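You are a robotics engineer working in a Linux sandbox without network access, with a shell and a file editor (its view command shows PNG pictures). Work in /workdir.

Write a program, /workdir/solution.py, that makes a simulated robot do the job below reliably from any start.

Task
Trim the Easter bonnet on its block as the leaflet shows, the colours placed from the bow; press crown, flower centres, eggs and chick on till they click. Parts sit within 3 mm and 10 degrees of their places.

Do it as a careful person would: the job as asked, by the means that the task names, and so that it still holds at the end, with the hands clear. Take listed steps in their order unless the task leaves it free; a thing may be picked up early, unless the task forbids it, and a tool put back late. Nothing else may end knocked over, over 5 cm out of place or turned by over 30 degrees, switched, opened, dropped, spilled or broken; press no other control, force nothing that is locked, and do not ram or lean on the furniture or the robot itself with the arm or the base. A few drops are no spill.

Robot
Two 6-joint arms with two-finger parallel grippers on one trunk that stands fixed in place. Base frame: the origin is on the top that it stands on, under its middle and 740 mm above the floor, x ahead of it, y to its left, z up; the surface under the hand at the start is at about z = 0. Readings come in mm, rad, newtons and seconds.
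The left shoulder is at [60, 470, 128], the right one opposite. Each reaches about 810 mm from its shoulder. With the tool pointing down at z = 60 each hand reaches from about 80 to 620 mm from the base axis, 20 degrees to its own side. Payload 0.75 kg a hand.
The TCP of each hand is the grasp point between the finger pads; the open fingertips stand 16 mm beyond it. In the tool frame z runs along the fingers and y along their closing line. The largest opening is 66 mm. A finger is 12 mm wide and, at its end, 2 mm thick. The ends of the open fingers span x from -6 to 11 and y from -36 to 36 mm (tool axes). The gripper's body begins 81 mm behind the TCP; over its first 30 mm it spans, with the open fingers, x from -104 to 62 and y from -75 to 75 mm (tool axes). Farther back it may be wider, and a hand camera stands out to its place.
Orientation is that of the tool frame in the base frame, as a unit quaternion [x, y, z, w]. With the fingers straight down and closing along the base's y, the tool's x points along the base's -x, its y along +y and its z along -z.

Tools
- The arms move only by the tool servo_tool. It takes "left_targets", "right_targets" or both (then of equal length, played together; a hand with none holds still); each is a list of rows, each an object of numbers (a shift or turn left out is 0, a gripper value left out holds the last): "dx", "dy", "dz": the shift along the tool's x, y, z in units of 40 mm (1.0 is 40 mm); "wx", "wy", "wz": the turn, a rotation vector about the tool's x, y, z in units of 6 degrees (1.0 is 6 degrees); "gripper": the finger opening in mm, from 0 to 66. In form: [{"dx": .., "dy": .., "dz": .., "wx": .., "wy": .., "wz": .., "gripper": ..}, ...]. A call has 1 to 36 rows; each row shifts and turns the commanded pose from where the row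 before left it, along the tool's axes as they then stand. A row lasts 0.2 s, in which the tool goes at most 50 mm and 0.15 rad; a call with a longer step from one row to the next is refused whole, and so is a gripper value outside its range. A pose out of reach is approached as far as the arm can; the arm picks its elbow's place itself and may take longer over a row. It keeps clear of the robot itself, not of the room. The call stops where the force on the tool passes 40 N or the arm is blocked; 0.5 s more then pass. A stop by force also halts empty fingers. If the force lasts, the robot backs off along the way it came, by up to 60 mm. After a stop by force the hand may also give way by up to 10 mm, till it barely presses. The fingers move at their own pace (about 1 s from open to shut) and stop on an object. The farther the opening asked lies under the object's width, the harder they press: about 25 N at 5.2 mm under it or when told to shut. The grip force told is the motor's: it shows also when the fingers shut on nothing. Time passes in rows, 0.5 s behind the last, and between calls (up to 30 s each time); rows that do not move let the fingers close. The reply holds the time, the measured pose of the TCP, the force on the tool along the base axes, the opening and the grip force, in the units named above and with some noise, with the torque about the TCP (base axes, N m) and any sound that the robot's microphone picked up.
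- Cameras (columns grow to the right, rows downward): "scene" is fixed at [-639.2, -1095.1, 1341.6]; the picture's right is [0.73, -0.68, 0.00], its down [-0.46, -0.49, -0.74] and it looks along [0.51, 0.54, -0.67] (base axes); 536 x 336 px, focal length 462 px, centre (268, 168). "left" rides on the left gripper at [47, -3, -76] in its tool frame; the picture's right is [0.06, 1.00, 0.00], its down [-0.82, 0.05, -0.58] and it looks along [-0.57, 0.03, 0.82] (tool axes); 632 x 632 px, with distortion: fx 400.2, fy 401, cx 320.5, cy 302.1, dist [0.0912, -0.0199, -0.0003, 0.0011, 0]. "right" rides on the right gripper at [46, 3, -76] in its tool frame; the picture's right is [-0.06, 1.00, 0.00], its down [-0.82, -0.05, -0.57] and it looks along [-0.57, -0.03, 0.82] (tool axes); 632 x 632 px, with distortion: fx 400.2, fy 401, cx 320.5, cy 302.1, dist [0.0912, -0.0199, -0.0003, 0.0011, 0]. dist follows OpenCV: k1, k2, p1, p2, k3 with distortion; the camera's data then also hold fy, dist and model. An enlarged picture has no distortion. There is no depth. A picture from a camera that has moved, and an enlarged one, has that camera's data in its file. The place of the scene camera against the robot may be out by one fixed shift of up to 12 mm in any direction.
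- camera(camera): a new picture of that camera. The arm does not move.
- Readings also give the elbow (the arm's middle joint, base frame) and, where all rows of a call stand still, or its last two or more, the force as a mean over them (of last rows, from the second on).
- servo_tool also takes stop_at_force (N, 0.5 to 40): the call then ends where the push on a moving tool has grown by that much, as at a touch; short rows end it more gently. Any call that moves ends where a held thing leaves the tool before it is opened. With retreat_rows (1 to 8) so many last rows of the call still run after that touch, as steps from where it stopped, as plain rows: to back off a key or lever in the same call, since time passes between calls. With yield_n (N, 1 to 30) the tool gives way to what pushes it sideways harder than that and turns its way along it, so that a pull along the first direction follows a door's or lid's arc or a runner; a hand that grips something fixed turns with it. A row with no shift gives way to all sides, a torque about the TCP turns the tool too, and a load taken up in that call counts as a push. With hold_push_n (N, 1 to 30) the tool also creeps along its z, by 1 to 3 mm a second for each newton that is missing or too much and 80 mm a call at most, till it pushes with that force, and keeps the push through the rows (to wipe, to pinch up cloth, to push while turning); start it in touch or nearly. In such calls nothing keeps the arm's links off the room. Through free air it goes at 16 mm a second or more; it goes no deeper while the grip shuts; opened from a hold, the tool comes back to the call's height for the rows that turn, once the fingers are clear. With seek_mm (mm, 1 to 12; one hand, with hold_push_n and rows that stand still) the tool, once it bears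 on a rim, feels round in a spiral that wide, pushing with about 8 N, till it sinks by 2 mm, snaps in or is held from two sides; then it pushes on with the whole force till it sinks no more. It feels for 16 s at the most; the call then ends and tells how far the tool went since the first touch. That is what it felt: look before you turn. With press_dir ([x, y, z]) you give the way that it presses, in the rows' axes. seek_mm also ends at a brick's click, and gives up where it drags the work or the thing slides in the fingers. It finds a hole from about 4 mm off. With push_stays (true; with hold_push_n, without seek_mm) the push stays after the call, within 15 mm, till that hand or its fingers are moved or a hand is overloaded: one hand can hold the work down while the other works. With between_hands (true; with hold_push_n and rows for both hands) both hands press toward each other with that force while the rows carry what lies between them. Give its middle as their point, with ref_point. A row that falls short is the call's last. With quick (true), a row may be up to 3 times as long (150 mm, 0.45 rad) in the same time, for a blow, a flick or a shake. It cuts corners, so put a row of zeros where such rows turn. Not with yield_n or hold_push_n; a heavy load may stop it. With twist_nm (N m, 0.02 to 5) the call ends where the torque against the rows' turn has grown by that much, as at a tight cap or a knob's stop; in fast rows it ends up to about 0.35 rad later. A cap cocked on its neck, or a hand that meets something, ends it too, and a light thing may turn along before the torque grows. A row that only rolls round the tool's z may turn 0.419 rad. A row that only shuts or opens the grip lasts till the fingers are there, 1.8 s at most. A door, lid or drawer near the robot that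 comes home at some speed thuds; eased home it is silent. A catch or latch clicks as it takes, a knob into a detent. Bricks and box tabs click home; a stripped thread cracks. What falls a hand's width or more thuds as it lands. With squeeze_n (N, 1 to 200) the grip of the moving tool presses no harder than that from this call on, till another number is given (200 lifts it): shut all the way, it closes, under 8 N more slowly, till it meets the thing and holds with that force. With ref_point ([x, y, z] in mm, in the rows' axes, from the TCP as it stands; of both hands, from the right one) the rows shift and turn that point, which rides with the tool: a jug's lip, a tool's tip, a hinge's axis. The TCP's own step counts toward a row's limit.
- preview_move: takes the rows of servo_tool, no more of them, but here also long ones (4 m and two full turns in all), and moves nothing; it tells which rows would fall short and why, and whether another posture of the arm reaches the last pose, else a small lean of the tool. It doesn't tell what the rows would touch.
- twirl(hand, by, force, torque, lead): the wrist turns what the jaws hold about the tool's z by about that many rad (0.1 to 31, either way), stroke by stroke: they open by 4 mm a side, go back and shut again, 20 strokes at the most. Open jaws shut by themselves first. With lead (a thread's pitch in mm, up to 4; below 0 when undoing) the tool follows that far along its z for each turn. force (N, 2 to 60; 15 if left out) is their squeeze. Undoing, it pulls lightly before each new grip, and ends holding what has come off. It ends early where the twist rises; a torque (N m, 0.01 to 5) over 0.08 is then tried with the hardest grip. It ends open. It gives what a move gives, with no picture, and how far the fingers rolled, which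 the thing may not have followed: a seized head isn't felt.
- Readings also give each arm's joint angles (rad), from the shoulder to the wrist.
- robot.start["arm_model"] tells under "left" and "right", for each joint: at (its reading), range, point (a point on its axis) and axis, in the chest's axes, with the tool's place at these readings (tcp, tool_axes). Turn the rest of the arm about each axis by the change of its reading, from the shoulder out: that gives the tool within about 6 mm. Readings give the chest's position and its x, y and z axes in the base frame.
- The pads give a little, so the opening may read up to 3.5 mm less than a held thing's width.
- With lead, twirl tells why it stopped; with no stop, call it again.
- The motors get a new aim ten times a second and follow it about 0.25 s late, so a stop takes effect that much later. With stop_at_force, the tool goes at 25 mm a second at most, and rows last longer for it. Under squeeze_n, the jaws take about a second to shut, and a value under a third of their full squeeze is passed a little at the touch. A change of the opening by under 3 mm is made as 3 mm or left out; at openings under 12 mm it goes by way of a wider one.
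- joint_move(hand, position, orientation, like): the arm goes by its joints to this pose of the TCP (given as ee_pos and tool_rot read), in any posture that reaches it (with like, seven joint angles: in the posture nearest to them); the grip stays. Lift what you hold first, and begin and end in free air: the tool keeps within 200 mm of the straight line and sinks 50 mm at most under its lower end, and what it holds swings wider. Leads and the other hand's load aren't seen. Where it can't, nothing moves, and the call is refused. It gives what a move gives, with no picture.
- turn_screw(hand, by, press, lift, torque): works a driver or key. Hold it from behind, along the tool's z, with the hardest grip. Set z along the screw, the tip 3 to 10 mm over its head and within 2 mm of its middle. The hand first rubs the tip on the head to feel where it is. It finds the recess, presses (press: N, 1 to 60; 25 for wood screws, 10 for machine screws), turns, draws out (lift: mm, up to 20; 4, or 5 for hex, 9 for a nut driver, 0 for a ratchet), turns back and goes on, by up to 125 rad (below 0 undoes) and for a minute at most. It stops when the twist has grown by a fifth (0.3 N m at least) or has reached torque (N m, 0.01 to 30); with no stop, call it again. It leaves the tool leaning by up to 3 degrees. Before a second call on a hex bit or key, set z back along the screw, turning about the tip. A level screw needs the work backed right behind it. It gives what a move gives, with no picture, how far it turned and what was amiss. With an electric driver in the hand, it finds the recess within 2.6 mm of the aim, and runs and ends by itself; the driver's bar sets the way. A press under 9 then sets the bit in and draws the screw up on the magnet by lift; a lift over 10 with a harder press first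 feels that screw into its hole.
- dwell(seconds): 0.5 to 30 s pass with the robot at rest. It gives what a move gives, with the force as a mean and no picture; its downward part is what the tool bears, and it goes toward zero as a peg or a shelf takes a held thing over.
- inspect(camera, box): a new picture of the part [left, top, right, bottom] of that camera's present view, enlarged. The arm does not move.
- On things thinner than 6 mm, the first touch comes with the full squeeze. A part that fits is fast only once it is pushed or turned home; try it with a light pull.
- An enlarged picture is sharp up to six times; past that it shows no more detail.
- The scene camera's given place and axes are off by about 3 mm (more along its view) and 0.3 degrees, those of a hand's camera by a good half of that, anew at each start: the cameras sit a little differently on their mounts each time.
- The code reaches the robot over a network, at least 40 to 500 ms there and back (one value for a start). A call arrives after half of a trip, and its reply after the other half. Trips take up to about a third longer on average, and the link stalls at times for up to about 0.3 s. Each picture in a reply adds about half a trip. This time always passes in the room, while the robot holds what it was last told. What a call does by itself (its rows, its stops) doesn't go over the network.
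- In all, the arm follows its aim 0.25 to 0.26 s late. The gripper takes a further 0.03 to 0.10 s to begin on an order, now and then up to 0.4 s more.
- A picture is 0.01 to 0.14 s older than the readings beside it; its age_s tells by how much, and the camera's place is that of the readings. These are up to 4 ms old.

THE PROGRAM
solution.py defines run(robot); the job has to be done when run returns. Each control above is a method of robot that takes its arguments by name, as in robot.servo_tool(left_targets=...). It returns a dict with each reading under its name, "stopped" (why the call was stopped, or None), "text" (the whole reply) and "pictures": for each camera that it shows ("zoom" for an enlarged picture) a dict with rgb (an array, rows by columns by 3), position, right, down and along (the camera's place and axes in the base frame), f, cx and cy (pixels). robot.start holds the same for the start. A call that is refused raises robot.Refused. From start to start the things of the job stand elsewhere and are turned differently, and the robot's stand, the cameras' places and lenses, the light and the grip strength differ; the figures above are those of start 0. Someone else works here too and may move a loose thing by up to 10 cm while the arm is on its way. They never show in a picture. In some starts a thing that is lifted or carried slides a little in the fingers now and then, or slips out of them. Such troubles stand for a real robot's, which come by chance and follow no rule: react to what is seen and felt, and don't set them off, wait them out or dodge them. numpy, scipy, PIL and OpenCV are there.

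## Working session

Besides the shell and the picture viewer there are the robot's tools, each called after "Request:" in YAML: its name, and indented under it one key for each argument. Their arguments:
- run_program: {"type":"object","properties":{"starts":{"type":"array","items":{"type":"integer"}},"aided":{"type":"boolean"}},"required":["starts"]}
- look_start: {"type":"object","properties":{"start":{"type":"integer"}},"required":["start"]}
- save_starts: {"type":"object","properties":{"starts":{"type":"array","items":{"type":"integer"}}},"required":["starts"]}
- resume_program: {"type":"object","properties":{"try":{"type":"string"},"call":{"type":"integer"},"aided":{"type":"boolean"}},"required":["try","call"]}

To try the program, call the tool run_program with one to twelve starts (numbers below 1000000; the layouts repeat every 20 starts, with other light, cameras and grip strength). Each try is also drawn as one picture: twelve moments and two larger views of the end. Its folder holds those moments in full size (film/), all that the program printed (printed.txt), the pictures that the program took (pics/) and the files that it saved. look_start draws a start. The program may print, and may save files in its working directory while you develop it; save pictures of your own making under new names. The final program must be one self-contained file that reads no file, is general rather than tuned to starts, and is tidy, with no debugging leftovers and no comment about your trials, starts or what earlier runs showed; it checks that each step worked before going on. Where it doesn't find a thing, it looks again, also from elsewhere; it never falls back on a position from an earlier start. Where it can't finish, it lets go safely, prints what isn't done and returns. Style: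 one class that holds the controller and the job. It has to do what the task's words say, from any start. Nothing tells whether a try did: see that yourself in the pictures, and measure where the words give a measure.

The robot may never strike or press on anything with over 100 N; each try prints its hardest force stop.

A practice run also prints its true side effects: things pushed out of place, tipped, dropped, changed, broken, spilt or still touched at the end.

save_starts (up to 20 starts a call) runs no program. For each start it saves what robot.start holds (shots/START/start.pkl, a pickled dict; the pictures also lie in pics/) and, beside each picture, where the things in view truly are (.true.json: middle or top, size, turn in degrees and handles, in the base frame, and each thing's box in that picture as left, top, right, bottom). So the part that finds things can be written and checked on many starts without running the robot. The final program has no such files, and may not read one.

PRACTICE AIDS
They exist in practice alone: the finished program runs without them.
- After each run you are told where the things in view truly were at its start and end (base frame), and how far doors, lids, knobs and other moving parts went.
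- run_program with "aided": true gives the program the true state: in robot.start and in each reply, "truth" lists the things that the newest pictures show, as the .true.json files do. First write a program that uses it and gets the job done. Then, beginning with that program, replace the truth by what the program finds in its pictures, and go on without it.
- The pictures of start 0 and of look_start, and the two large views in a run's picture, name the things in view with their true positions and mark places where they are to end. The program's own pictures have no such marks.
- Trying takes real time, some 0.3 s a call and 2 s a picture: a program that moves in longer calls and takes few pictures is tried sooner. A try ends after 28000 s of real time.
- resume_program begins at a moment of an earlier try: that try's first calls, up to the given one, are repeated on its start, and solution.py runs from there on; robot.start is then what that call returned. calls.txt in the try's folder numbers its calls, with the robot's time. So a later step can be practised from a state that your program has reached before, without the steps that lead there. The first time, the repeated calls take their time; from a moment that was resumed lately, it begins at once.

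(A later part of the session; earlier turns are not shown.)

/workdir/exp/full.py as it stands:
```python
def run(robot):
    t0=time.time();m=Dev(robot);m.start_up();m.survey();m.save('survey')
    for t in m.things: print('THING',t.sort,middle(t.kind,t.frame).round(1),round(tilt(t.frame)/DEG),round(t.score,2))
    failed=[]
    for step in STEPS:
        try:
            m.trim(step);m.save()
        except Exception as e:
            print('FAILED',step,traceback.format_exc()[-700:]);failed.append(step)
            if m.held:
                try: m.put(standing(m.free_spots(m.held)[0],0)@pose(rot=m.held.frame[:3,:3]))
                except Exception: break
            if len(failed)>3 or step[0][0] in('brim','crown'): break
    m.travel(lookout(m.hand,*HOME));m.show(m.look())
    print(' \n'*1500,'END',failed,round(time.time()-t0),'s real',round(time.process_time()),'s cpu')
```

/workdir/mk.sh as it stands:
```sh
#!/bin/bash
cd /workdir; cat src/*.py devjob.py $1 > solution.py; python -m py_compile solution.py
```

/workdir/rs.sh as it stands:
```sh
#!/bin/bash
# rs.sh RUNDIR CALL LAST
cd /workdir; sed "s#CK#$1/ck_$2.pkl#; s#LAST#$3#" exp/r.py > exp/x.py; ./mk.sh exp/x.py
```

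View /workdir/tmp/m.png

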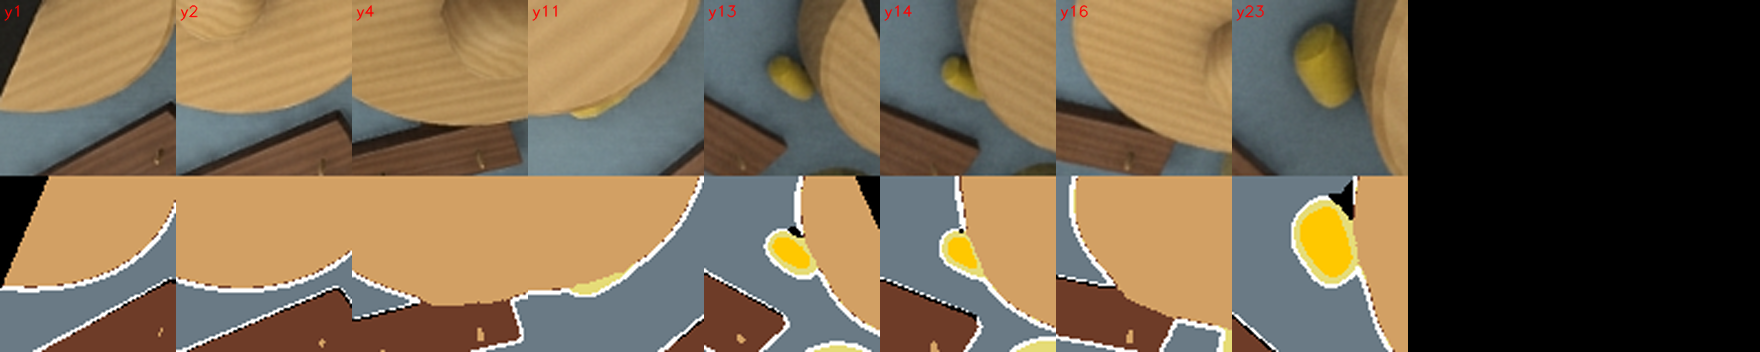

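```bash
cd /workdir; wc -l src/*.py devjob.py mk.sh rs.sh exp/full.py; cat src/10_kin.py src/20_shapes.py
```

```text
  115 src/10_kin.py
  101 src/20_shapes.py
  235 src/30_vision.py
  291 src/35_detect.py
  125 src/40_space.py
   69 src/45_grips.py
  639 src/50_job.py
   38 devjob.py
    2 mk.sh
    3 rs.sh
   15 exp/full.py
 1633 total
"""Trim the Easter bonnet.  Lengths are in mm, angles in rad, poses are 4 x 4 matrices in the base frame."""
from types import SimpleNamespace

import cv2
import numpy as np
from scipy.spatial.transform import Rotation

DEG = np.pi / 180
UP = np.array([0., 0., 1.])

# ---------------------------------------------------------------- poses


def spin(axis, angle):
    """Rotation matrices about the x, y or z axis (0, 1, 2) for any array of angles."""
    c, s = np.cos(angle), np.sin(angle)
    i, j = (axis + 1) % 3, (axis + 2) % 3
    rot = np.zeros(np.shape(angle) + (3, 3))
    rot[..., axis, axis] = 1
    rot[..., i, i], rot[..., i, j], rot[..., j, i], rot[..., j, j] = c, -s, s, c
    return rot


def pose(pos=(0, 0, 0), rot=np.eye(3)):
    pos = np.asarray(pos, float)
    out = np.zeros(np.broadcast_shapes(pos.shape[:-1], rot.shape[:-2]) + (4, 4))
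    out[..., :3, :3], out[..., :3, 3], out[..., 3, 3] = rot, pos, 1
    return out


def inv(frame):
    return np.linalg.inv(frame)


def carry(frame, points):
    return points @ np.swapaxes(frame[..., :3, :3], -1, -2) + frame[..., None, :3, 3]


def shifted(frame, step):
    return pose(frame[..., :3, 3] + step, frame[..., :3, :3])


def turn(vector):
    return cv2.Rodrigues(np.asarray(vector, float))[0]


def nudged(frame, step):
    """The frame shifted by step[:3] and turned about its own origin by step[3:], both in base axes."""
    return pose(frame[:3, 3] + step[:3], turn(step[3:]) @ frame[:3, :3])


def gap(frame, start):
    """The step that nudges start into frame."""
    rot = Rotation.from_matrix(frame[:3, :3] @ start[:3, :3].T)
    return np.r_[frame[:3, 3] - start[:3, 3], rot.as_rotvec()]


def wrap(angle, period=2 * np.pi):
    return (angle + period / 2) % period - period / 2


def heading(vector):
    return np.arctan2(vector[..., 1], vector[..., 0])


def norm(vectors):
    return np.linalg.norm(vectors, axis=-1)


def tilt(frame):
    return np.arccos(np.clip(frame[..., 2, 2], -1, 1))


def downward(yaw, lean=0.):
    """Tool axes with the fingers down, leaning ahead along the heading yaw, and the camera behind them."""
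    return spin(2, yaw) @ spin(1, np.pi - np.asarray(lean))


# ---------------------------------------------------------------- arms

HANDS = ("left", "right")
SHOULDER = {"left": np.array([60., 470., 128.]), "right": np.array([60., -470., 128.])}
UPPER_ARM, FOREARM, HAND_LENGTH = np.array([59.5, 0., 300.]), 300., 199.8
JOINT_LOW = np.array([-2.9, -1.7, 0.42, -2.9, 0.3, -2.88])
JOINT_HIGH = np.array([2.9, 1.17, 3.0, 2.9, 2.1, 2.88])


def links(hand, q):
    """Pose of the TCP, and each joint's axis and a point on it, at the joint angles q."""
    waist = spin(2, q[..., 0])
    upper = waist @ spin(1, q[..., 1])
    fore = upper @ spin(1, q[..., 2])
    rolled = fore @ spin(2, q[..., 3])
    bent = rolled @ spin(1, q[..., 4])
    elbow = SHOULDER[hand] + upper @ UPPER_ARM
    wrist = elbow + FOREARM * fore[..., 2]
    shoulder = np.broadcast_to(SHOULDER[hand], elbow.shape)
    axes = np.stack([waist[..., 2], waist[..., 1], waist[..., 1], fore[..., 2], rolled[..., 1], bent[..., 2]], -2)
    points = np.stack([shoulder, shoulder, elbow, wrist, wrist, wrist], -2)
    return pose(wrist + HAND_LENGTH * bent[..., 2], bent @ spin(2, q[..., 5])), axes, points


def joints(hand, tool):
    """Joint angles (elbow up, wrist bent forward) for poses of the TCP; NaN where they are too far."""
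    wrist = tool[..., :3, 3] - HAND_LENGTH * tool[..., :3, 2] - SHOULDER[hand]
    upper, crank = norm(UPPER_ARM), np.arctan2(UPPER_ARM[0], UPPER_ARM[2])
    cos = (norm(wrist) ** 2 - upper ** 2 - FOREARM ** 2) / (2 * upper * FOREARM)
    bend = np.arccos(np.where(np.abs(cos) <= 1, cos, np.nan))
    rise = np.arctan2(norm(wrist[..., :2]), wrist[..., 2])
    rise = rise - np.arctan2(FOREARM * np.sin(bend), upper + FOREARM * np.cos(bend))
    rest = np.swapaxes(spin(2, heading(wrist)) @ spin(1, rise + bend), -1, -2) @ tool[..., :3, :3]
    return np.stack([heading(wrist), rise - crank, bend + crank, heading(rest[..., 2]), tilt(rest),
                     np.arctan2(rest[..., 2, 1], -rest[..., 2, 0])], -1)


# ---------------------------------------------------------------- shapes of the parts
# Each part's frame has its origin in the middle of its underside and z along its bore.


def circle(radius, z, count=48, at=(0, 0)):
    angle = np.arange(count) * 2 * np.pi / count
    return np.c_[at[0] + radius * np.cos(angle), at[1] + radius * np.sin(angle), np.full(count, float(z))]


def lathe(profile, count=36, at=(0, 0)):
    return np.vstack([circle(radius, z, count, at) for radius, z in profile])


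def ball(centre, radii):
    return lathe([(np.sin(a), np.cos(a)) for a in np.linspace(0.1, np.pi - 0.1, 12)], 24) * radii + centre


def crease(radius, z, facing=(0, 1)):
    """A circular edge, seen from the side that its face (outward, upward) is turned to."""
    return circle(radius, z), circle(*facing)


def shape(solids, creases, radius, height, period=0., marks=()):
    """Convex solids by colour (None is the part's own), sharp circles, and the turn that leaves the part alike."""
    return SimpleNamespace(solids=solids, creases=creases, radius=radius, height=height, period=period, marks=marks)


def squashed(form, across, share):
    """The shape pressed to that share of its width along the direction across."""
    press = np.eye(3) - (1 - share) * np.outer(across, across)
    return shape({tint: [solid @ press for solid in solids] for tint, solids in form.solids.items()},
                 [(ring @ press, faces) for ring, faces in form.creases], form.radius, form.height, form.period, form.marks)


def cup(dish, root, slope, length, curl, widths, radius, height):
    """A disc with six petals; the first one points along x."""
    along, inward = np.array([np.cos(slope), 0, np.sin(slope)]), np.array([-np.sin(slope), 0, np.cos(slope)])
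    stations = [0.1, 0.3, 0.45, 0.6, 0.72, 0.82, 0.9, 0.96, 1.]
    petal = np.array([[root, side * width, 0] + along * station * length + inward * (layer + curl * (side * width) ** 2)
                      for station, width in zip(stations, widths) for side in (-1, 0, 1) for layer in (0, 0.3)])
    solids = [petal @ spin(2, k * np.pi / 3).T for k in range(6)] + [lathe(dish)]
    return shape({None: solids}, [crease(2.65, FLOOR)], radius, height, np.pi / 3)


def tube(outer, inner, height):
    stave = np.array([[r * np.cos(a), r * np.sin(a), z] for r in (outer, inner) for a in (-0.11, 0, 0.11)
                      for z in (0, height)])
    staves = [stave @ spin(2, k * np.pi / 15).T for k in range(30)]
    return shape({None: staves}, [crease(inner, height), crease(outer, height)], outer, height)


def pin(angle, foot, top, orbit):
    at = (orbit * np.cos(angle), orbit * np.sin(angle))
    return lathe([(2, foot), (2, top - 2.2), (0.9, top)], 12, at)


def bow_loop(side):
    return np.array([[83.2 + end * half, side * y, z] for end in (-1, 1) for half, y in ((5.4, 10.6), (1.8, 0)) for z in (2, 6.8)])


BLOCK_TOP, SHEET, FLOOR, CROWN_TOP, ORBIT = 40.2, 2.4, 1.8, 33.1, 66.
STEM_TOP, PEG_TOP, CROWN_PIN_TOP = 25., 19.7, 51.5
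SHAPES = {
    "block": shape({None: [lathe([(78, 0), (78, 35.9), (74.4, 39.5)], 120), lathe([(21.1, 40), (21.1, 55), (10, 67)])]},
                   [crease(76.2, 37.7)], 78., 67.),
    "brim": shape({None: [lathe([(95, 0), (95, SHEET)], 150)], "red": [bow_loop(-1), bow_loop(1)],
                   "darker": [pin((20 + 60 * k) * DEG, 6, STEM_TOP if k % 2 else PEG_TOP, ORBIT) for k in range(6)]},
                  [crease(21, 17.4), crease(23.5, 17.4)], 95., 26., 2 * np.pi),
    "crown": shape({None: [lathe([(27.5, 0), (27.5, 25.4), (25.4, CROWN_TOP)], 60)], "darker": [pin(0, 35, CROWN_PIN_TOP, 0)]},
                   [crease(25.4, CROWN_TOP)], 27.5, 52.),
    "band": tube(31.1, 28.2, 13.1),
    "leaf": cup([(19.5, 0), (22.3, 4.5)], 18.9, 0.739, 15.1, -0.004, [11.4, 11, 10.3, 8.9, 7.4, 5.7, 3.9, 2.1, 0.6], 30., 12.),
    "large": cup([(13.5, 0), (17, 6)], 11.5, 0.842, 21.1, 0.004, [8.5, 9, 8.9, 10.3, 9.6, 8.3, 6.6, 4.5, 1.7], 25.5, 17.),
    "small": cup([(8.7, 0), (11, 6)], 8.2, 1.085, 17.9, 0.01, [5.3, 6.4, 5.8, 6.7, 6.2, 5.4, 4.3, 2.9, 1.1], 16.5, 17.),
    "centre": shape({None: [lathe([(6, 0), (7.3, 3.6), (7.8, 9.1), (8.1, 14.9), (7.9, 20.4), (6.6, 24)])]},
                    [crease(6.6, 24), crease(6, 0, (0, -1))], 8., 24.),
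    "egg": shape({None: [lathe([(6.5, 0), (10, 3.4), (12.1, 8.1), (12.7, 13.6), (12.1, 18.7), (10.4, 23.8), (8.2, 28.2),
                                (5.5, 31.6), (0.2, 33.9)])]},
                 [crease(12.5, 13.5, (1, 0)), crease(12.5, 16, (1, 0)), crease(6.5, 0, (0, -1))], 12.7, 34.,
                 marks=[crease(12.5, 14.8, (1, 0))]),
    "nest": shape({None: [lathe([(12, 0), (17.9, 2.5), (21.8, 5.6), (22.4, 8), (19.2, 12.5)])]},
                  [crease(2.7, 2.1), crease(16.8, 12.5)], 22.5, 13.),
    "chick": shape({None: [lathe([(8, 0), (11.3, 3.5), (13.2, 9), (13.9, 15), (11.7, 21), (7, 26)]), ball([1.9, 0, 31.1], 9.4),
                           ball([0, 11.9, 14.5], [6.5, 2.2, 4.2]), ball([0, -11.9, 14.5], [6.5, 2.2, 4.2])]},
                   [crease(8, 0, (0, -1))], 13.5, 40., 2 * np.pi)}
RIM = shape({None: SHAPES["brim"].solids[None]}, [], 95., SHEET)
CROWNED = shape({**SHAPES["brim"].solids, "darker": [*SHAPES["brim"].solids["darker"], pin(0, 37, SHEET + CROWN_PIN_TOP, 0)]},
                [], 95., 54.)
FINGERTIP = np.array([3.7, 0., 17.])    # between the very ends of the fingers, in the tool frame


def finger_section(back):
    """Corners of a finger's cross-section that far back from its end, with y counted from the end's inner face."""
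    return np.array([[x, y, FINGERTIP[2] - back] for x in (-1.1 - 0.384 * back, 8.5 + 0.203 * back)
                     for y in (0.109 * back, 1.8 + 0.435 * back)])


def fingers(opening, backs=(0, 20, 40, 60)):
    finger = np.vstack([finger_section(back) for back in backs]) + [0, opening / 2, 0]
    return shape({None: [finger, finger * [1, -1, 1]]}, [], 0, 0)
```

```bash
cd /workdir; cat src/30_vision.py
```

```text
# ---------------------------------------------------------------- pictures

TABLE_RGB = np.array([106., 122., 133.])
# Stretches of log(red / green) and log(blue / green), counted from the table's, that each colour covers.
HUES = {"table": (-0.03, 0.02, 0.03, -0.03), "white": (0.14, -0.12, 0.2, -0.2), "blue": (-0.2, 0.15, -0.36, 0.23),
        "purple": (0.28, 0.36, 0.48, 0.72), "lilac": (0.25, 0.1, 0.36, 0.29), "pink": (0.42, 0., 0.68, 0.07),
        "red": (0.95, 0.15, 1.25, 0.35), "orange": (0.66, -0.58, 0.8, -0.92), "brown": (0.37, -0.24, 0.5, -0.42),
        "wood": (0.36, -0.42, 0.5, -0.62), "straw": (0.23, -0.43, 0.29, -0.7), "gold": (0.3, -0.92, 0.32, -1.3),
        "green": (-0.1, -0.34, -0.5, -0.59), "lime": (-0.28, -0.56, -0.47, -0.7)}
LABEL = {name: k for k, name in enumerate([*HUES, "dark"])}
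AKIN = {"green": ["lime"], "lime": ["green"], "wood": ["brown"], "brown": ["wood"]}
FRINGE = {"straw": ["white"], "gold": ["straw"], "wood": ["straw"], "orange": ["brown", "red"]}    # what rims and shaded sides look like


def hue_table():
    grid = np.stack(np.meshgrid(*[np.arange(-160, 160) / 100] * 2, indexing="ij"), -1)
    away = []
    for ends in HUES.values():
        start, span = np.array(ends[:2]), np.subtract(ends[2:], ends[:2])
        away.append(norm(grid - start - np.clip((grid - start) @ span / (span @ span), 0, 1)[..., None] * span))
    return np.argmin(away, 0).astype(np.uint8)


HUE_TABLE = hue_table()


def table_colour(pictures):
    """The table's colour in one camera's pictures: the most common bluish tint between the picture's top and the fingers."""
    pixels = np.vstack([cv2.blur(p["rgb"], (5, 5))[:200:4, ::4].reshape(-1, 3) for p in pictures]).astype(float)
    pixels = pixels[pixels.mean(1) > 0.6 * np.median(pixels.mean(1))]
    blue = np.log((pixels[:, 2] + 8) / (pixels[:, 0] + 8))
    return np.median(pixels[np.abs(blue - np.percentile(blue, 80)) < 0.08], 0)


def given_frame(picture):
    left, _, right = np.linalg.svd(np.array([picture["right"], picture["down"], picture["along"]], float).T)
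    return pose(picture["position"], left @ right)


def make_view(picture, table):
    rgb = cv2.GaussianBlur(picture["rgb"].astype(np.float32), (0, 0), 0.7) * np.float32(TABLE_RGB / table)
    log = np.log(cv2.GaussianBlur(rgb, (0, 0), 0.7) + 8) - np.float32(np.log(TABLE_RGB + 8))
    red, blue = log[..., 0] - log[..., 1], log[..., 2] - log[..., 1]
    label = HUE_TABLE[np.clip(red * 100 + 160.5, 0, 319).astype(int), np.clip(blue * 100 + 160.5, 0, 319).astype(int)]
    label[(label <= LABEL["white"]) & (log.mean(2) < -0.8)] = LABEL["dark"]
    return SimpleNamespace(rgb=rgb, label=label, frame=given_frame(picture), size=np.array(label.shape[::-1]),
                           focal=np.array([picture["f"], picture.get("fy", picture["f"])]),
                           centre=np.array([picture["cx"], picture["cy"]]) - 0.5,
                           dist=np.array(picture.get("dist", np.zeros(5)), float))


def project(view, points):
    local = (points - view.frame[:3, 3]) @ view.frame[:3, :3]
    x, y = np.moveaxis(local[..., :2] / np.maximum(local[..., 2:], 1.), -1, 0)
    k1, k2, p1, p2 = view.dist[:4]
    r2 = np.minimum(x * x + y * y, 2.)
    gain = 1 + k1 * r2 + k2 * r2 * r2
    return np.stack([x * gain + 2 * p1 * x * y + p2 * (r2 + 2 * x * x),
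                     y * gain + 2 * p2 * x * y + p1 * (r2 + 2 * y * y)], -1) * view.focal + view.centre


def at_height(view, pixel, z):
    """Where the ray through a pixel meets the level z; None if it doesn't."""
    matrix = np.array([[view.focal[0], 0, view.centre[0]], [0, view.focal[1], view.centre[1]], [0, 0, 1]])
    ray = view.frame[:3, :3] @ np.r_[cv2.undistortPoints(np.array([[pixel]], float), matrix, view.dist)[0, 0], 1]
    return view.frame[:3, 3] + ray * (z - view.frame[2, 3]) / ray[2] if ray[2] < -0.2 * norm(ray) else None


def labels_at(view, pixels):
    """Colour labels at the pixels; what lies off the picture counts as dark, like the fingers."""
    index = np.rint(pixels).astype(int)
    inside = ((index >= 0) & (index < view.size)).all(-1)
    index = np.where(inside[..., None], index, 0)
    return np.where(inside, view.label[index[..., 1], index[..., 0]], LABEL["dark"])


def is_colour(labels, colour, fringe=False):
    names = [colour, *AKIN.get(colour, []), *(FRINGE.get(colour, []) if fringe else [])]
    return np.isin(np.arange(len(LABEL)), [LABEL[name] for name in names])[labels]


def outline(view, solids, frame):
    """Points of the part, with their picture normals, along the outline that convex solids have together."""
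    points, normals, pixels, polygons = [], [], [], []
    for solid in solids:
        flat = project(view, carry(frame, solid))
        hull = cv2.convexHull(flat.astype(np.float32), returnPoints=False)[:, 0]
        after = np.roll(hull, -1)
        side = flat[after] - flat[hull]
        length = norm(side) + 1e-9
        inside = (np.abs(flat - view.size / 2) < view.size).all(1)
        ends = np.r_[0, np.cumsum(length * (inside[hull] & inside[after]) + 1e-9)]
        count = int(np.clip(ends[-1] / 3, 8, 240))
        walked = (np.arange(count) + 0.5) * ends[-1] / count
        k = np.searchsorted(ends, walked) - 1
        share = ((walked - ends[k]) / length[k])[:, None]
        points.append(solid[hull[k]] * (1 - share) + solid[after[k]] * share)
        pixels.append(flat[hull[k]] + side[k] * share)
        normals.append(side[k, ::-1] * [1, -1] / length[k, None])
        polygons.append(np.rint(np.clip(flat[hull], -4000, 4000) * 16).astype(np.int32))
    points, normals, pixels = np.vstack(points), np.vstack(normals), np.vstack(pixels)
    covered = np.zeros(view.label.shape, np.uint8)
    for polygon in polygons:
        cv2.fillConvexPoly(covered, polygon, 1, shift=4)
    beyond = np.clip(np.rint(pixels + 2 * normals), 0, view.size - 1).astype(int)
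    free = covered[beyond[:, 1], beyond[:, 0]] == 0
    return points[free], normals[free]


def facing(view, ring, frame):
    points, faces = ring
    sight = carry(inv(frame), view.frame[None, :3, 3]) - points
    return np.sum(sight * faces, 1) > 0.3 * norm(sight)


def find_edges(view, points, normals, reach, colour):
    """Look along each normal for an edge: one that leaves the colour (or a "darker" thing), else the sharpest.

    Returns the pixels found, where one was found, and where the picture was clear enough to tell."""
    start = project(view, points)
    step = max(0.5, reach / 12)
    offsets = np.arange(-np.ceil(reach / step) - 6, np.ceil(reach / step) + 7) * step
    line = start[:, None] + normals[:, None] * offsets[:, None]
    profile = cv2.remap(view.rgb, *np.moveaxis(np.float32(line), -1, 0), cv2.INTER_LINEAR, borderMode=cv2.BORDER_REPLICATE)
    slope = norm(profile[:, 2:] - profile[:, :-2]) / (2 * step)
    before, peak, after = slope[:, 4:-6], slope[:, 5:-5], slope[:, 6:-4]
    score = np.minimum(peak, 12 + peak / 4) * ((peak >= before) & (peak > after) & (peak > 2.5))
    score = score / (1 + (offsets[6:-6] / reach) ** 2)
    labels = labels_at(view, line)
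    dark = labels == LABEL["dark"]
    hidden = dark[:, 11:-1] & dark[:, 12:] | dark[:, :-12] & dark[:, 1:-11]
    hidden &= colour != "dark"
    if colour in ("dark", "darker"):
        score = score * ((profile[:, 7:-5] - profile[:, 5:-7]).sum(-1) > 0)
    elif colour:
        own = is_colour(labels, colour, True).astype(float)
        inner = (own[:, :-12] + own[:, 2:-10] + own[:, 4:-8]) / 3
        outer = (own[:, 8:-4] + own[:, 10:-2] + own[:, 12:]) / 3
        score = score * np.minimum(1, 1.5 * inner) * (1 - 0.85 * outer)
    rows, best = np.arange(len(start)), score.argmax(1)
    before, peak, after = before[rows, best], peak[rows, best], after[rows, best]
    offset = offsets[6:-6][best] + step * np.clip((before - after) / np.minimum(2 * (before - 2 * peak + after), -1e-6), -1, 1)
    found = (score[rows, best] > 0.6) & ~hidden[rows, best]
    return start + normals * offset[:, None], found, found | ~hidden[:, hidden.shape[1] // 2]


def match_edges(view, form, colour, frame, reach):
    """Rows of [point of the part, picture normal, pixel found, is of the outline], and the outline's clear length."""
    rows, clear = [np.zeros((0, 8))], 0
    for tint, solids in form.solids.items():
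        points, normals = outline(view, solids, frame)
        if len(points) and (tint is None or reach <= 8):
            pixels, found, seen = find_edges(view, carry(frame, points), normals, reach, tint or colour)
            rows.append(np.c_[points, normals, pixels, np.full(len(points), tint is None)][found])
            clear += seen.sum() * (tint is None)
    scale = view.focal[0] / norm(frame[:3, 3] - view.frame[:3, 3])
    for ring in form.creases if reach <= 4 else ():
        flat = project(view, carry(frame, ring[0]))
        along = np.roll(flat, -1, 0) - np.roll(flat, 1, 0)
        keep = facing(view, ring, frame)
        keep &= np.arange(len(keep)) % max(1, int(5 / np.mean(norm(along)) + 0.5)) == 0
        if keep.any() and scale > 1.5:
            normals = along[keep, ::-1] * [1, -1] / (norm(along[keep])[:, None] + 1e-9)
            pixels, found, _ = find_edges(view, carry(frame, ring[0][keep]), normals, min(reach, 0.8 * scale), None)
            rows.append(np.c_[ring[0][keep], normals, pixels, np.zeros(keep.sum())][found])
    return np.vstack(rows), clear


def misfit(view, rows, frame):
    """How far the matched edges lie off the part's, and how that changes with a nudge of the part."""
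    points = carry(frame, rows[:, :3])
    across = np.sum(project(view, points + np.vstack([np.zeros(3), np.eye(3) / 100])[:, None]) * rows[:, 3:5], -1)
    pull = (across[1:] - across[0]).T * 100
    return np.sum(rows[:, 5:7] * rows[:, 3:5], 1) - across[0], np.c_[pull, np.cross(points - frame[:3, 3], pull)]


def fit(views, form, colour, frame, slack, reaches=(8, 4, 2.5, 2)):
    """Lay the part's edges on those of the pictures, letting its pose give by about slack (three shifts, three turns).

    Returns its pose, the information on that, the share of the clear outline that fits, and how many points do."""
    prior, firmness = frame, np.diag(1 / np.square(slack))
    for reach in reaches:
        matches = [match_edges(view, form, colour, frame, reach) for view in views]
        for width in (reach / 2, reach / 4, reach / 5):
            information, pull, good = np.zeros((6, 6)), firmness @ gap(prior, frame), 0
            for view, (rows, _) in zip(views, matches):
                error, slope = misfit(view, rows, frame)
                weight = min(1, 50 / (len(rows) + 1)) / (width ** 2 + error ** 2) * width ** 2 / (width ** 2 + error ** 2)
                information += slope.T @ (slope * weight[:, None])
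                pull += slope.T @ (error * weight)
                good += np.sum((np.abs(error) < 1.) * rows[:, 7])
            frame = nudged(frame, np.linalg.solve(information + firmness, pull))
    return SimpleNamespace(frame=frame, information=information, points=good,
                           share=good / (sum(clear for _, clear in matches) + 3))


def search(view, form, colour, stances, around):
    """Slide the part's silhouette over the picture, by up to around mm from each of these poses (all at one spot).

    Returns (agreement from -1 to 1, pose) for each of them, the best first."""
    middle = carry(stances[0], np.array([[0, 0, form.height / 2]]))[0]
    sight = middle - view.frame[:3, 3]
    grain = max(form.radius, form.height / 2) / 20
    axes = np.linalg.qr(np.c_[sight, view.frame[:3, :2]])[0]
    axes = (axes * np.sign(axes[:, 0] @ sight))[:, [1, 2, 0]]
    half, margin = 30, int(around / grain) + 1
    lens = SimpleNamespace(frame=pose(view.frame[:3, 3], axes), focal=norm(sight) / grain, centre=half, dist=np.zeros(5))
    steps = np.arange(-half - margin, half + margin + 1) * grain
    labels = labels_at(view, project(view, middle + steps[:, None] * axes[:, 0] + steps[:, None, None] * axes[:, 1]))
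    clear = np.float32(labels != LABEL["dark"])
    own = np.float32(is_colour(labels, colour))
    exact = np.float32(labels == LABEL[colour])
    results = []
    for stance in stances:
        body = np.zeros((2 * half + 1,) * 2, np.uint8)
        for solid in form.solids[None]:
            hull = cv2.convexHull(np.float32(project(lens, carry(stance, solid))))
            cv2.fillConvexPoly(body, np.int32(hull * 16), 1, shift=4)
        body = cv2.erode(body, np.ones((2, 2)), anchor=(0, 0)) & cv2.erode(body, np.ones((2, 2)), anchor=(1, 1))
        rim = np.float32(cv2.dilate(body, np.ones((7, 7))) - body)
        body = np.float32(body)
        overlap = lambda image, mask: cv2.matchTemplate(image, mask / mask.sum(), cv2.TM_CCORR)
        score = overlap(own * 0.8 + exact * 0.2 + (1 - clear) * 0.55, body) - 0.5 * overlap(own + (1 - clear) * 0.3, rim)
        for ring in form.marks:
            mark = np.zeros_like(body)
            dots = np.rint(project(lens, carry(stance, ring[0][facing(view, ring, stance)]))).astype(int)
            mark[dots[:, 1], dots[:, 0]] = 1
            if len(dots):
                score += 0.3 * overlap(clear - own, mark)
        row, column = np.unravel_index(score.argmax(), score.shape)
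        ray = sight + ((column - margin) * axes[:, 0] + (row - margin) * axes[:, 1]) * grain
        results.append((float(score.max()), shifted(stance, ray * sight[2] / ray[2] - sight)))
    return sorted(results, key=lambda result: -result[0])
```

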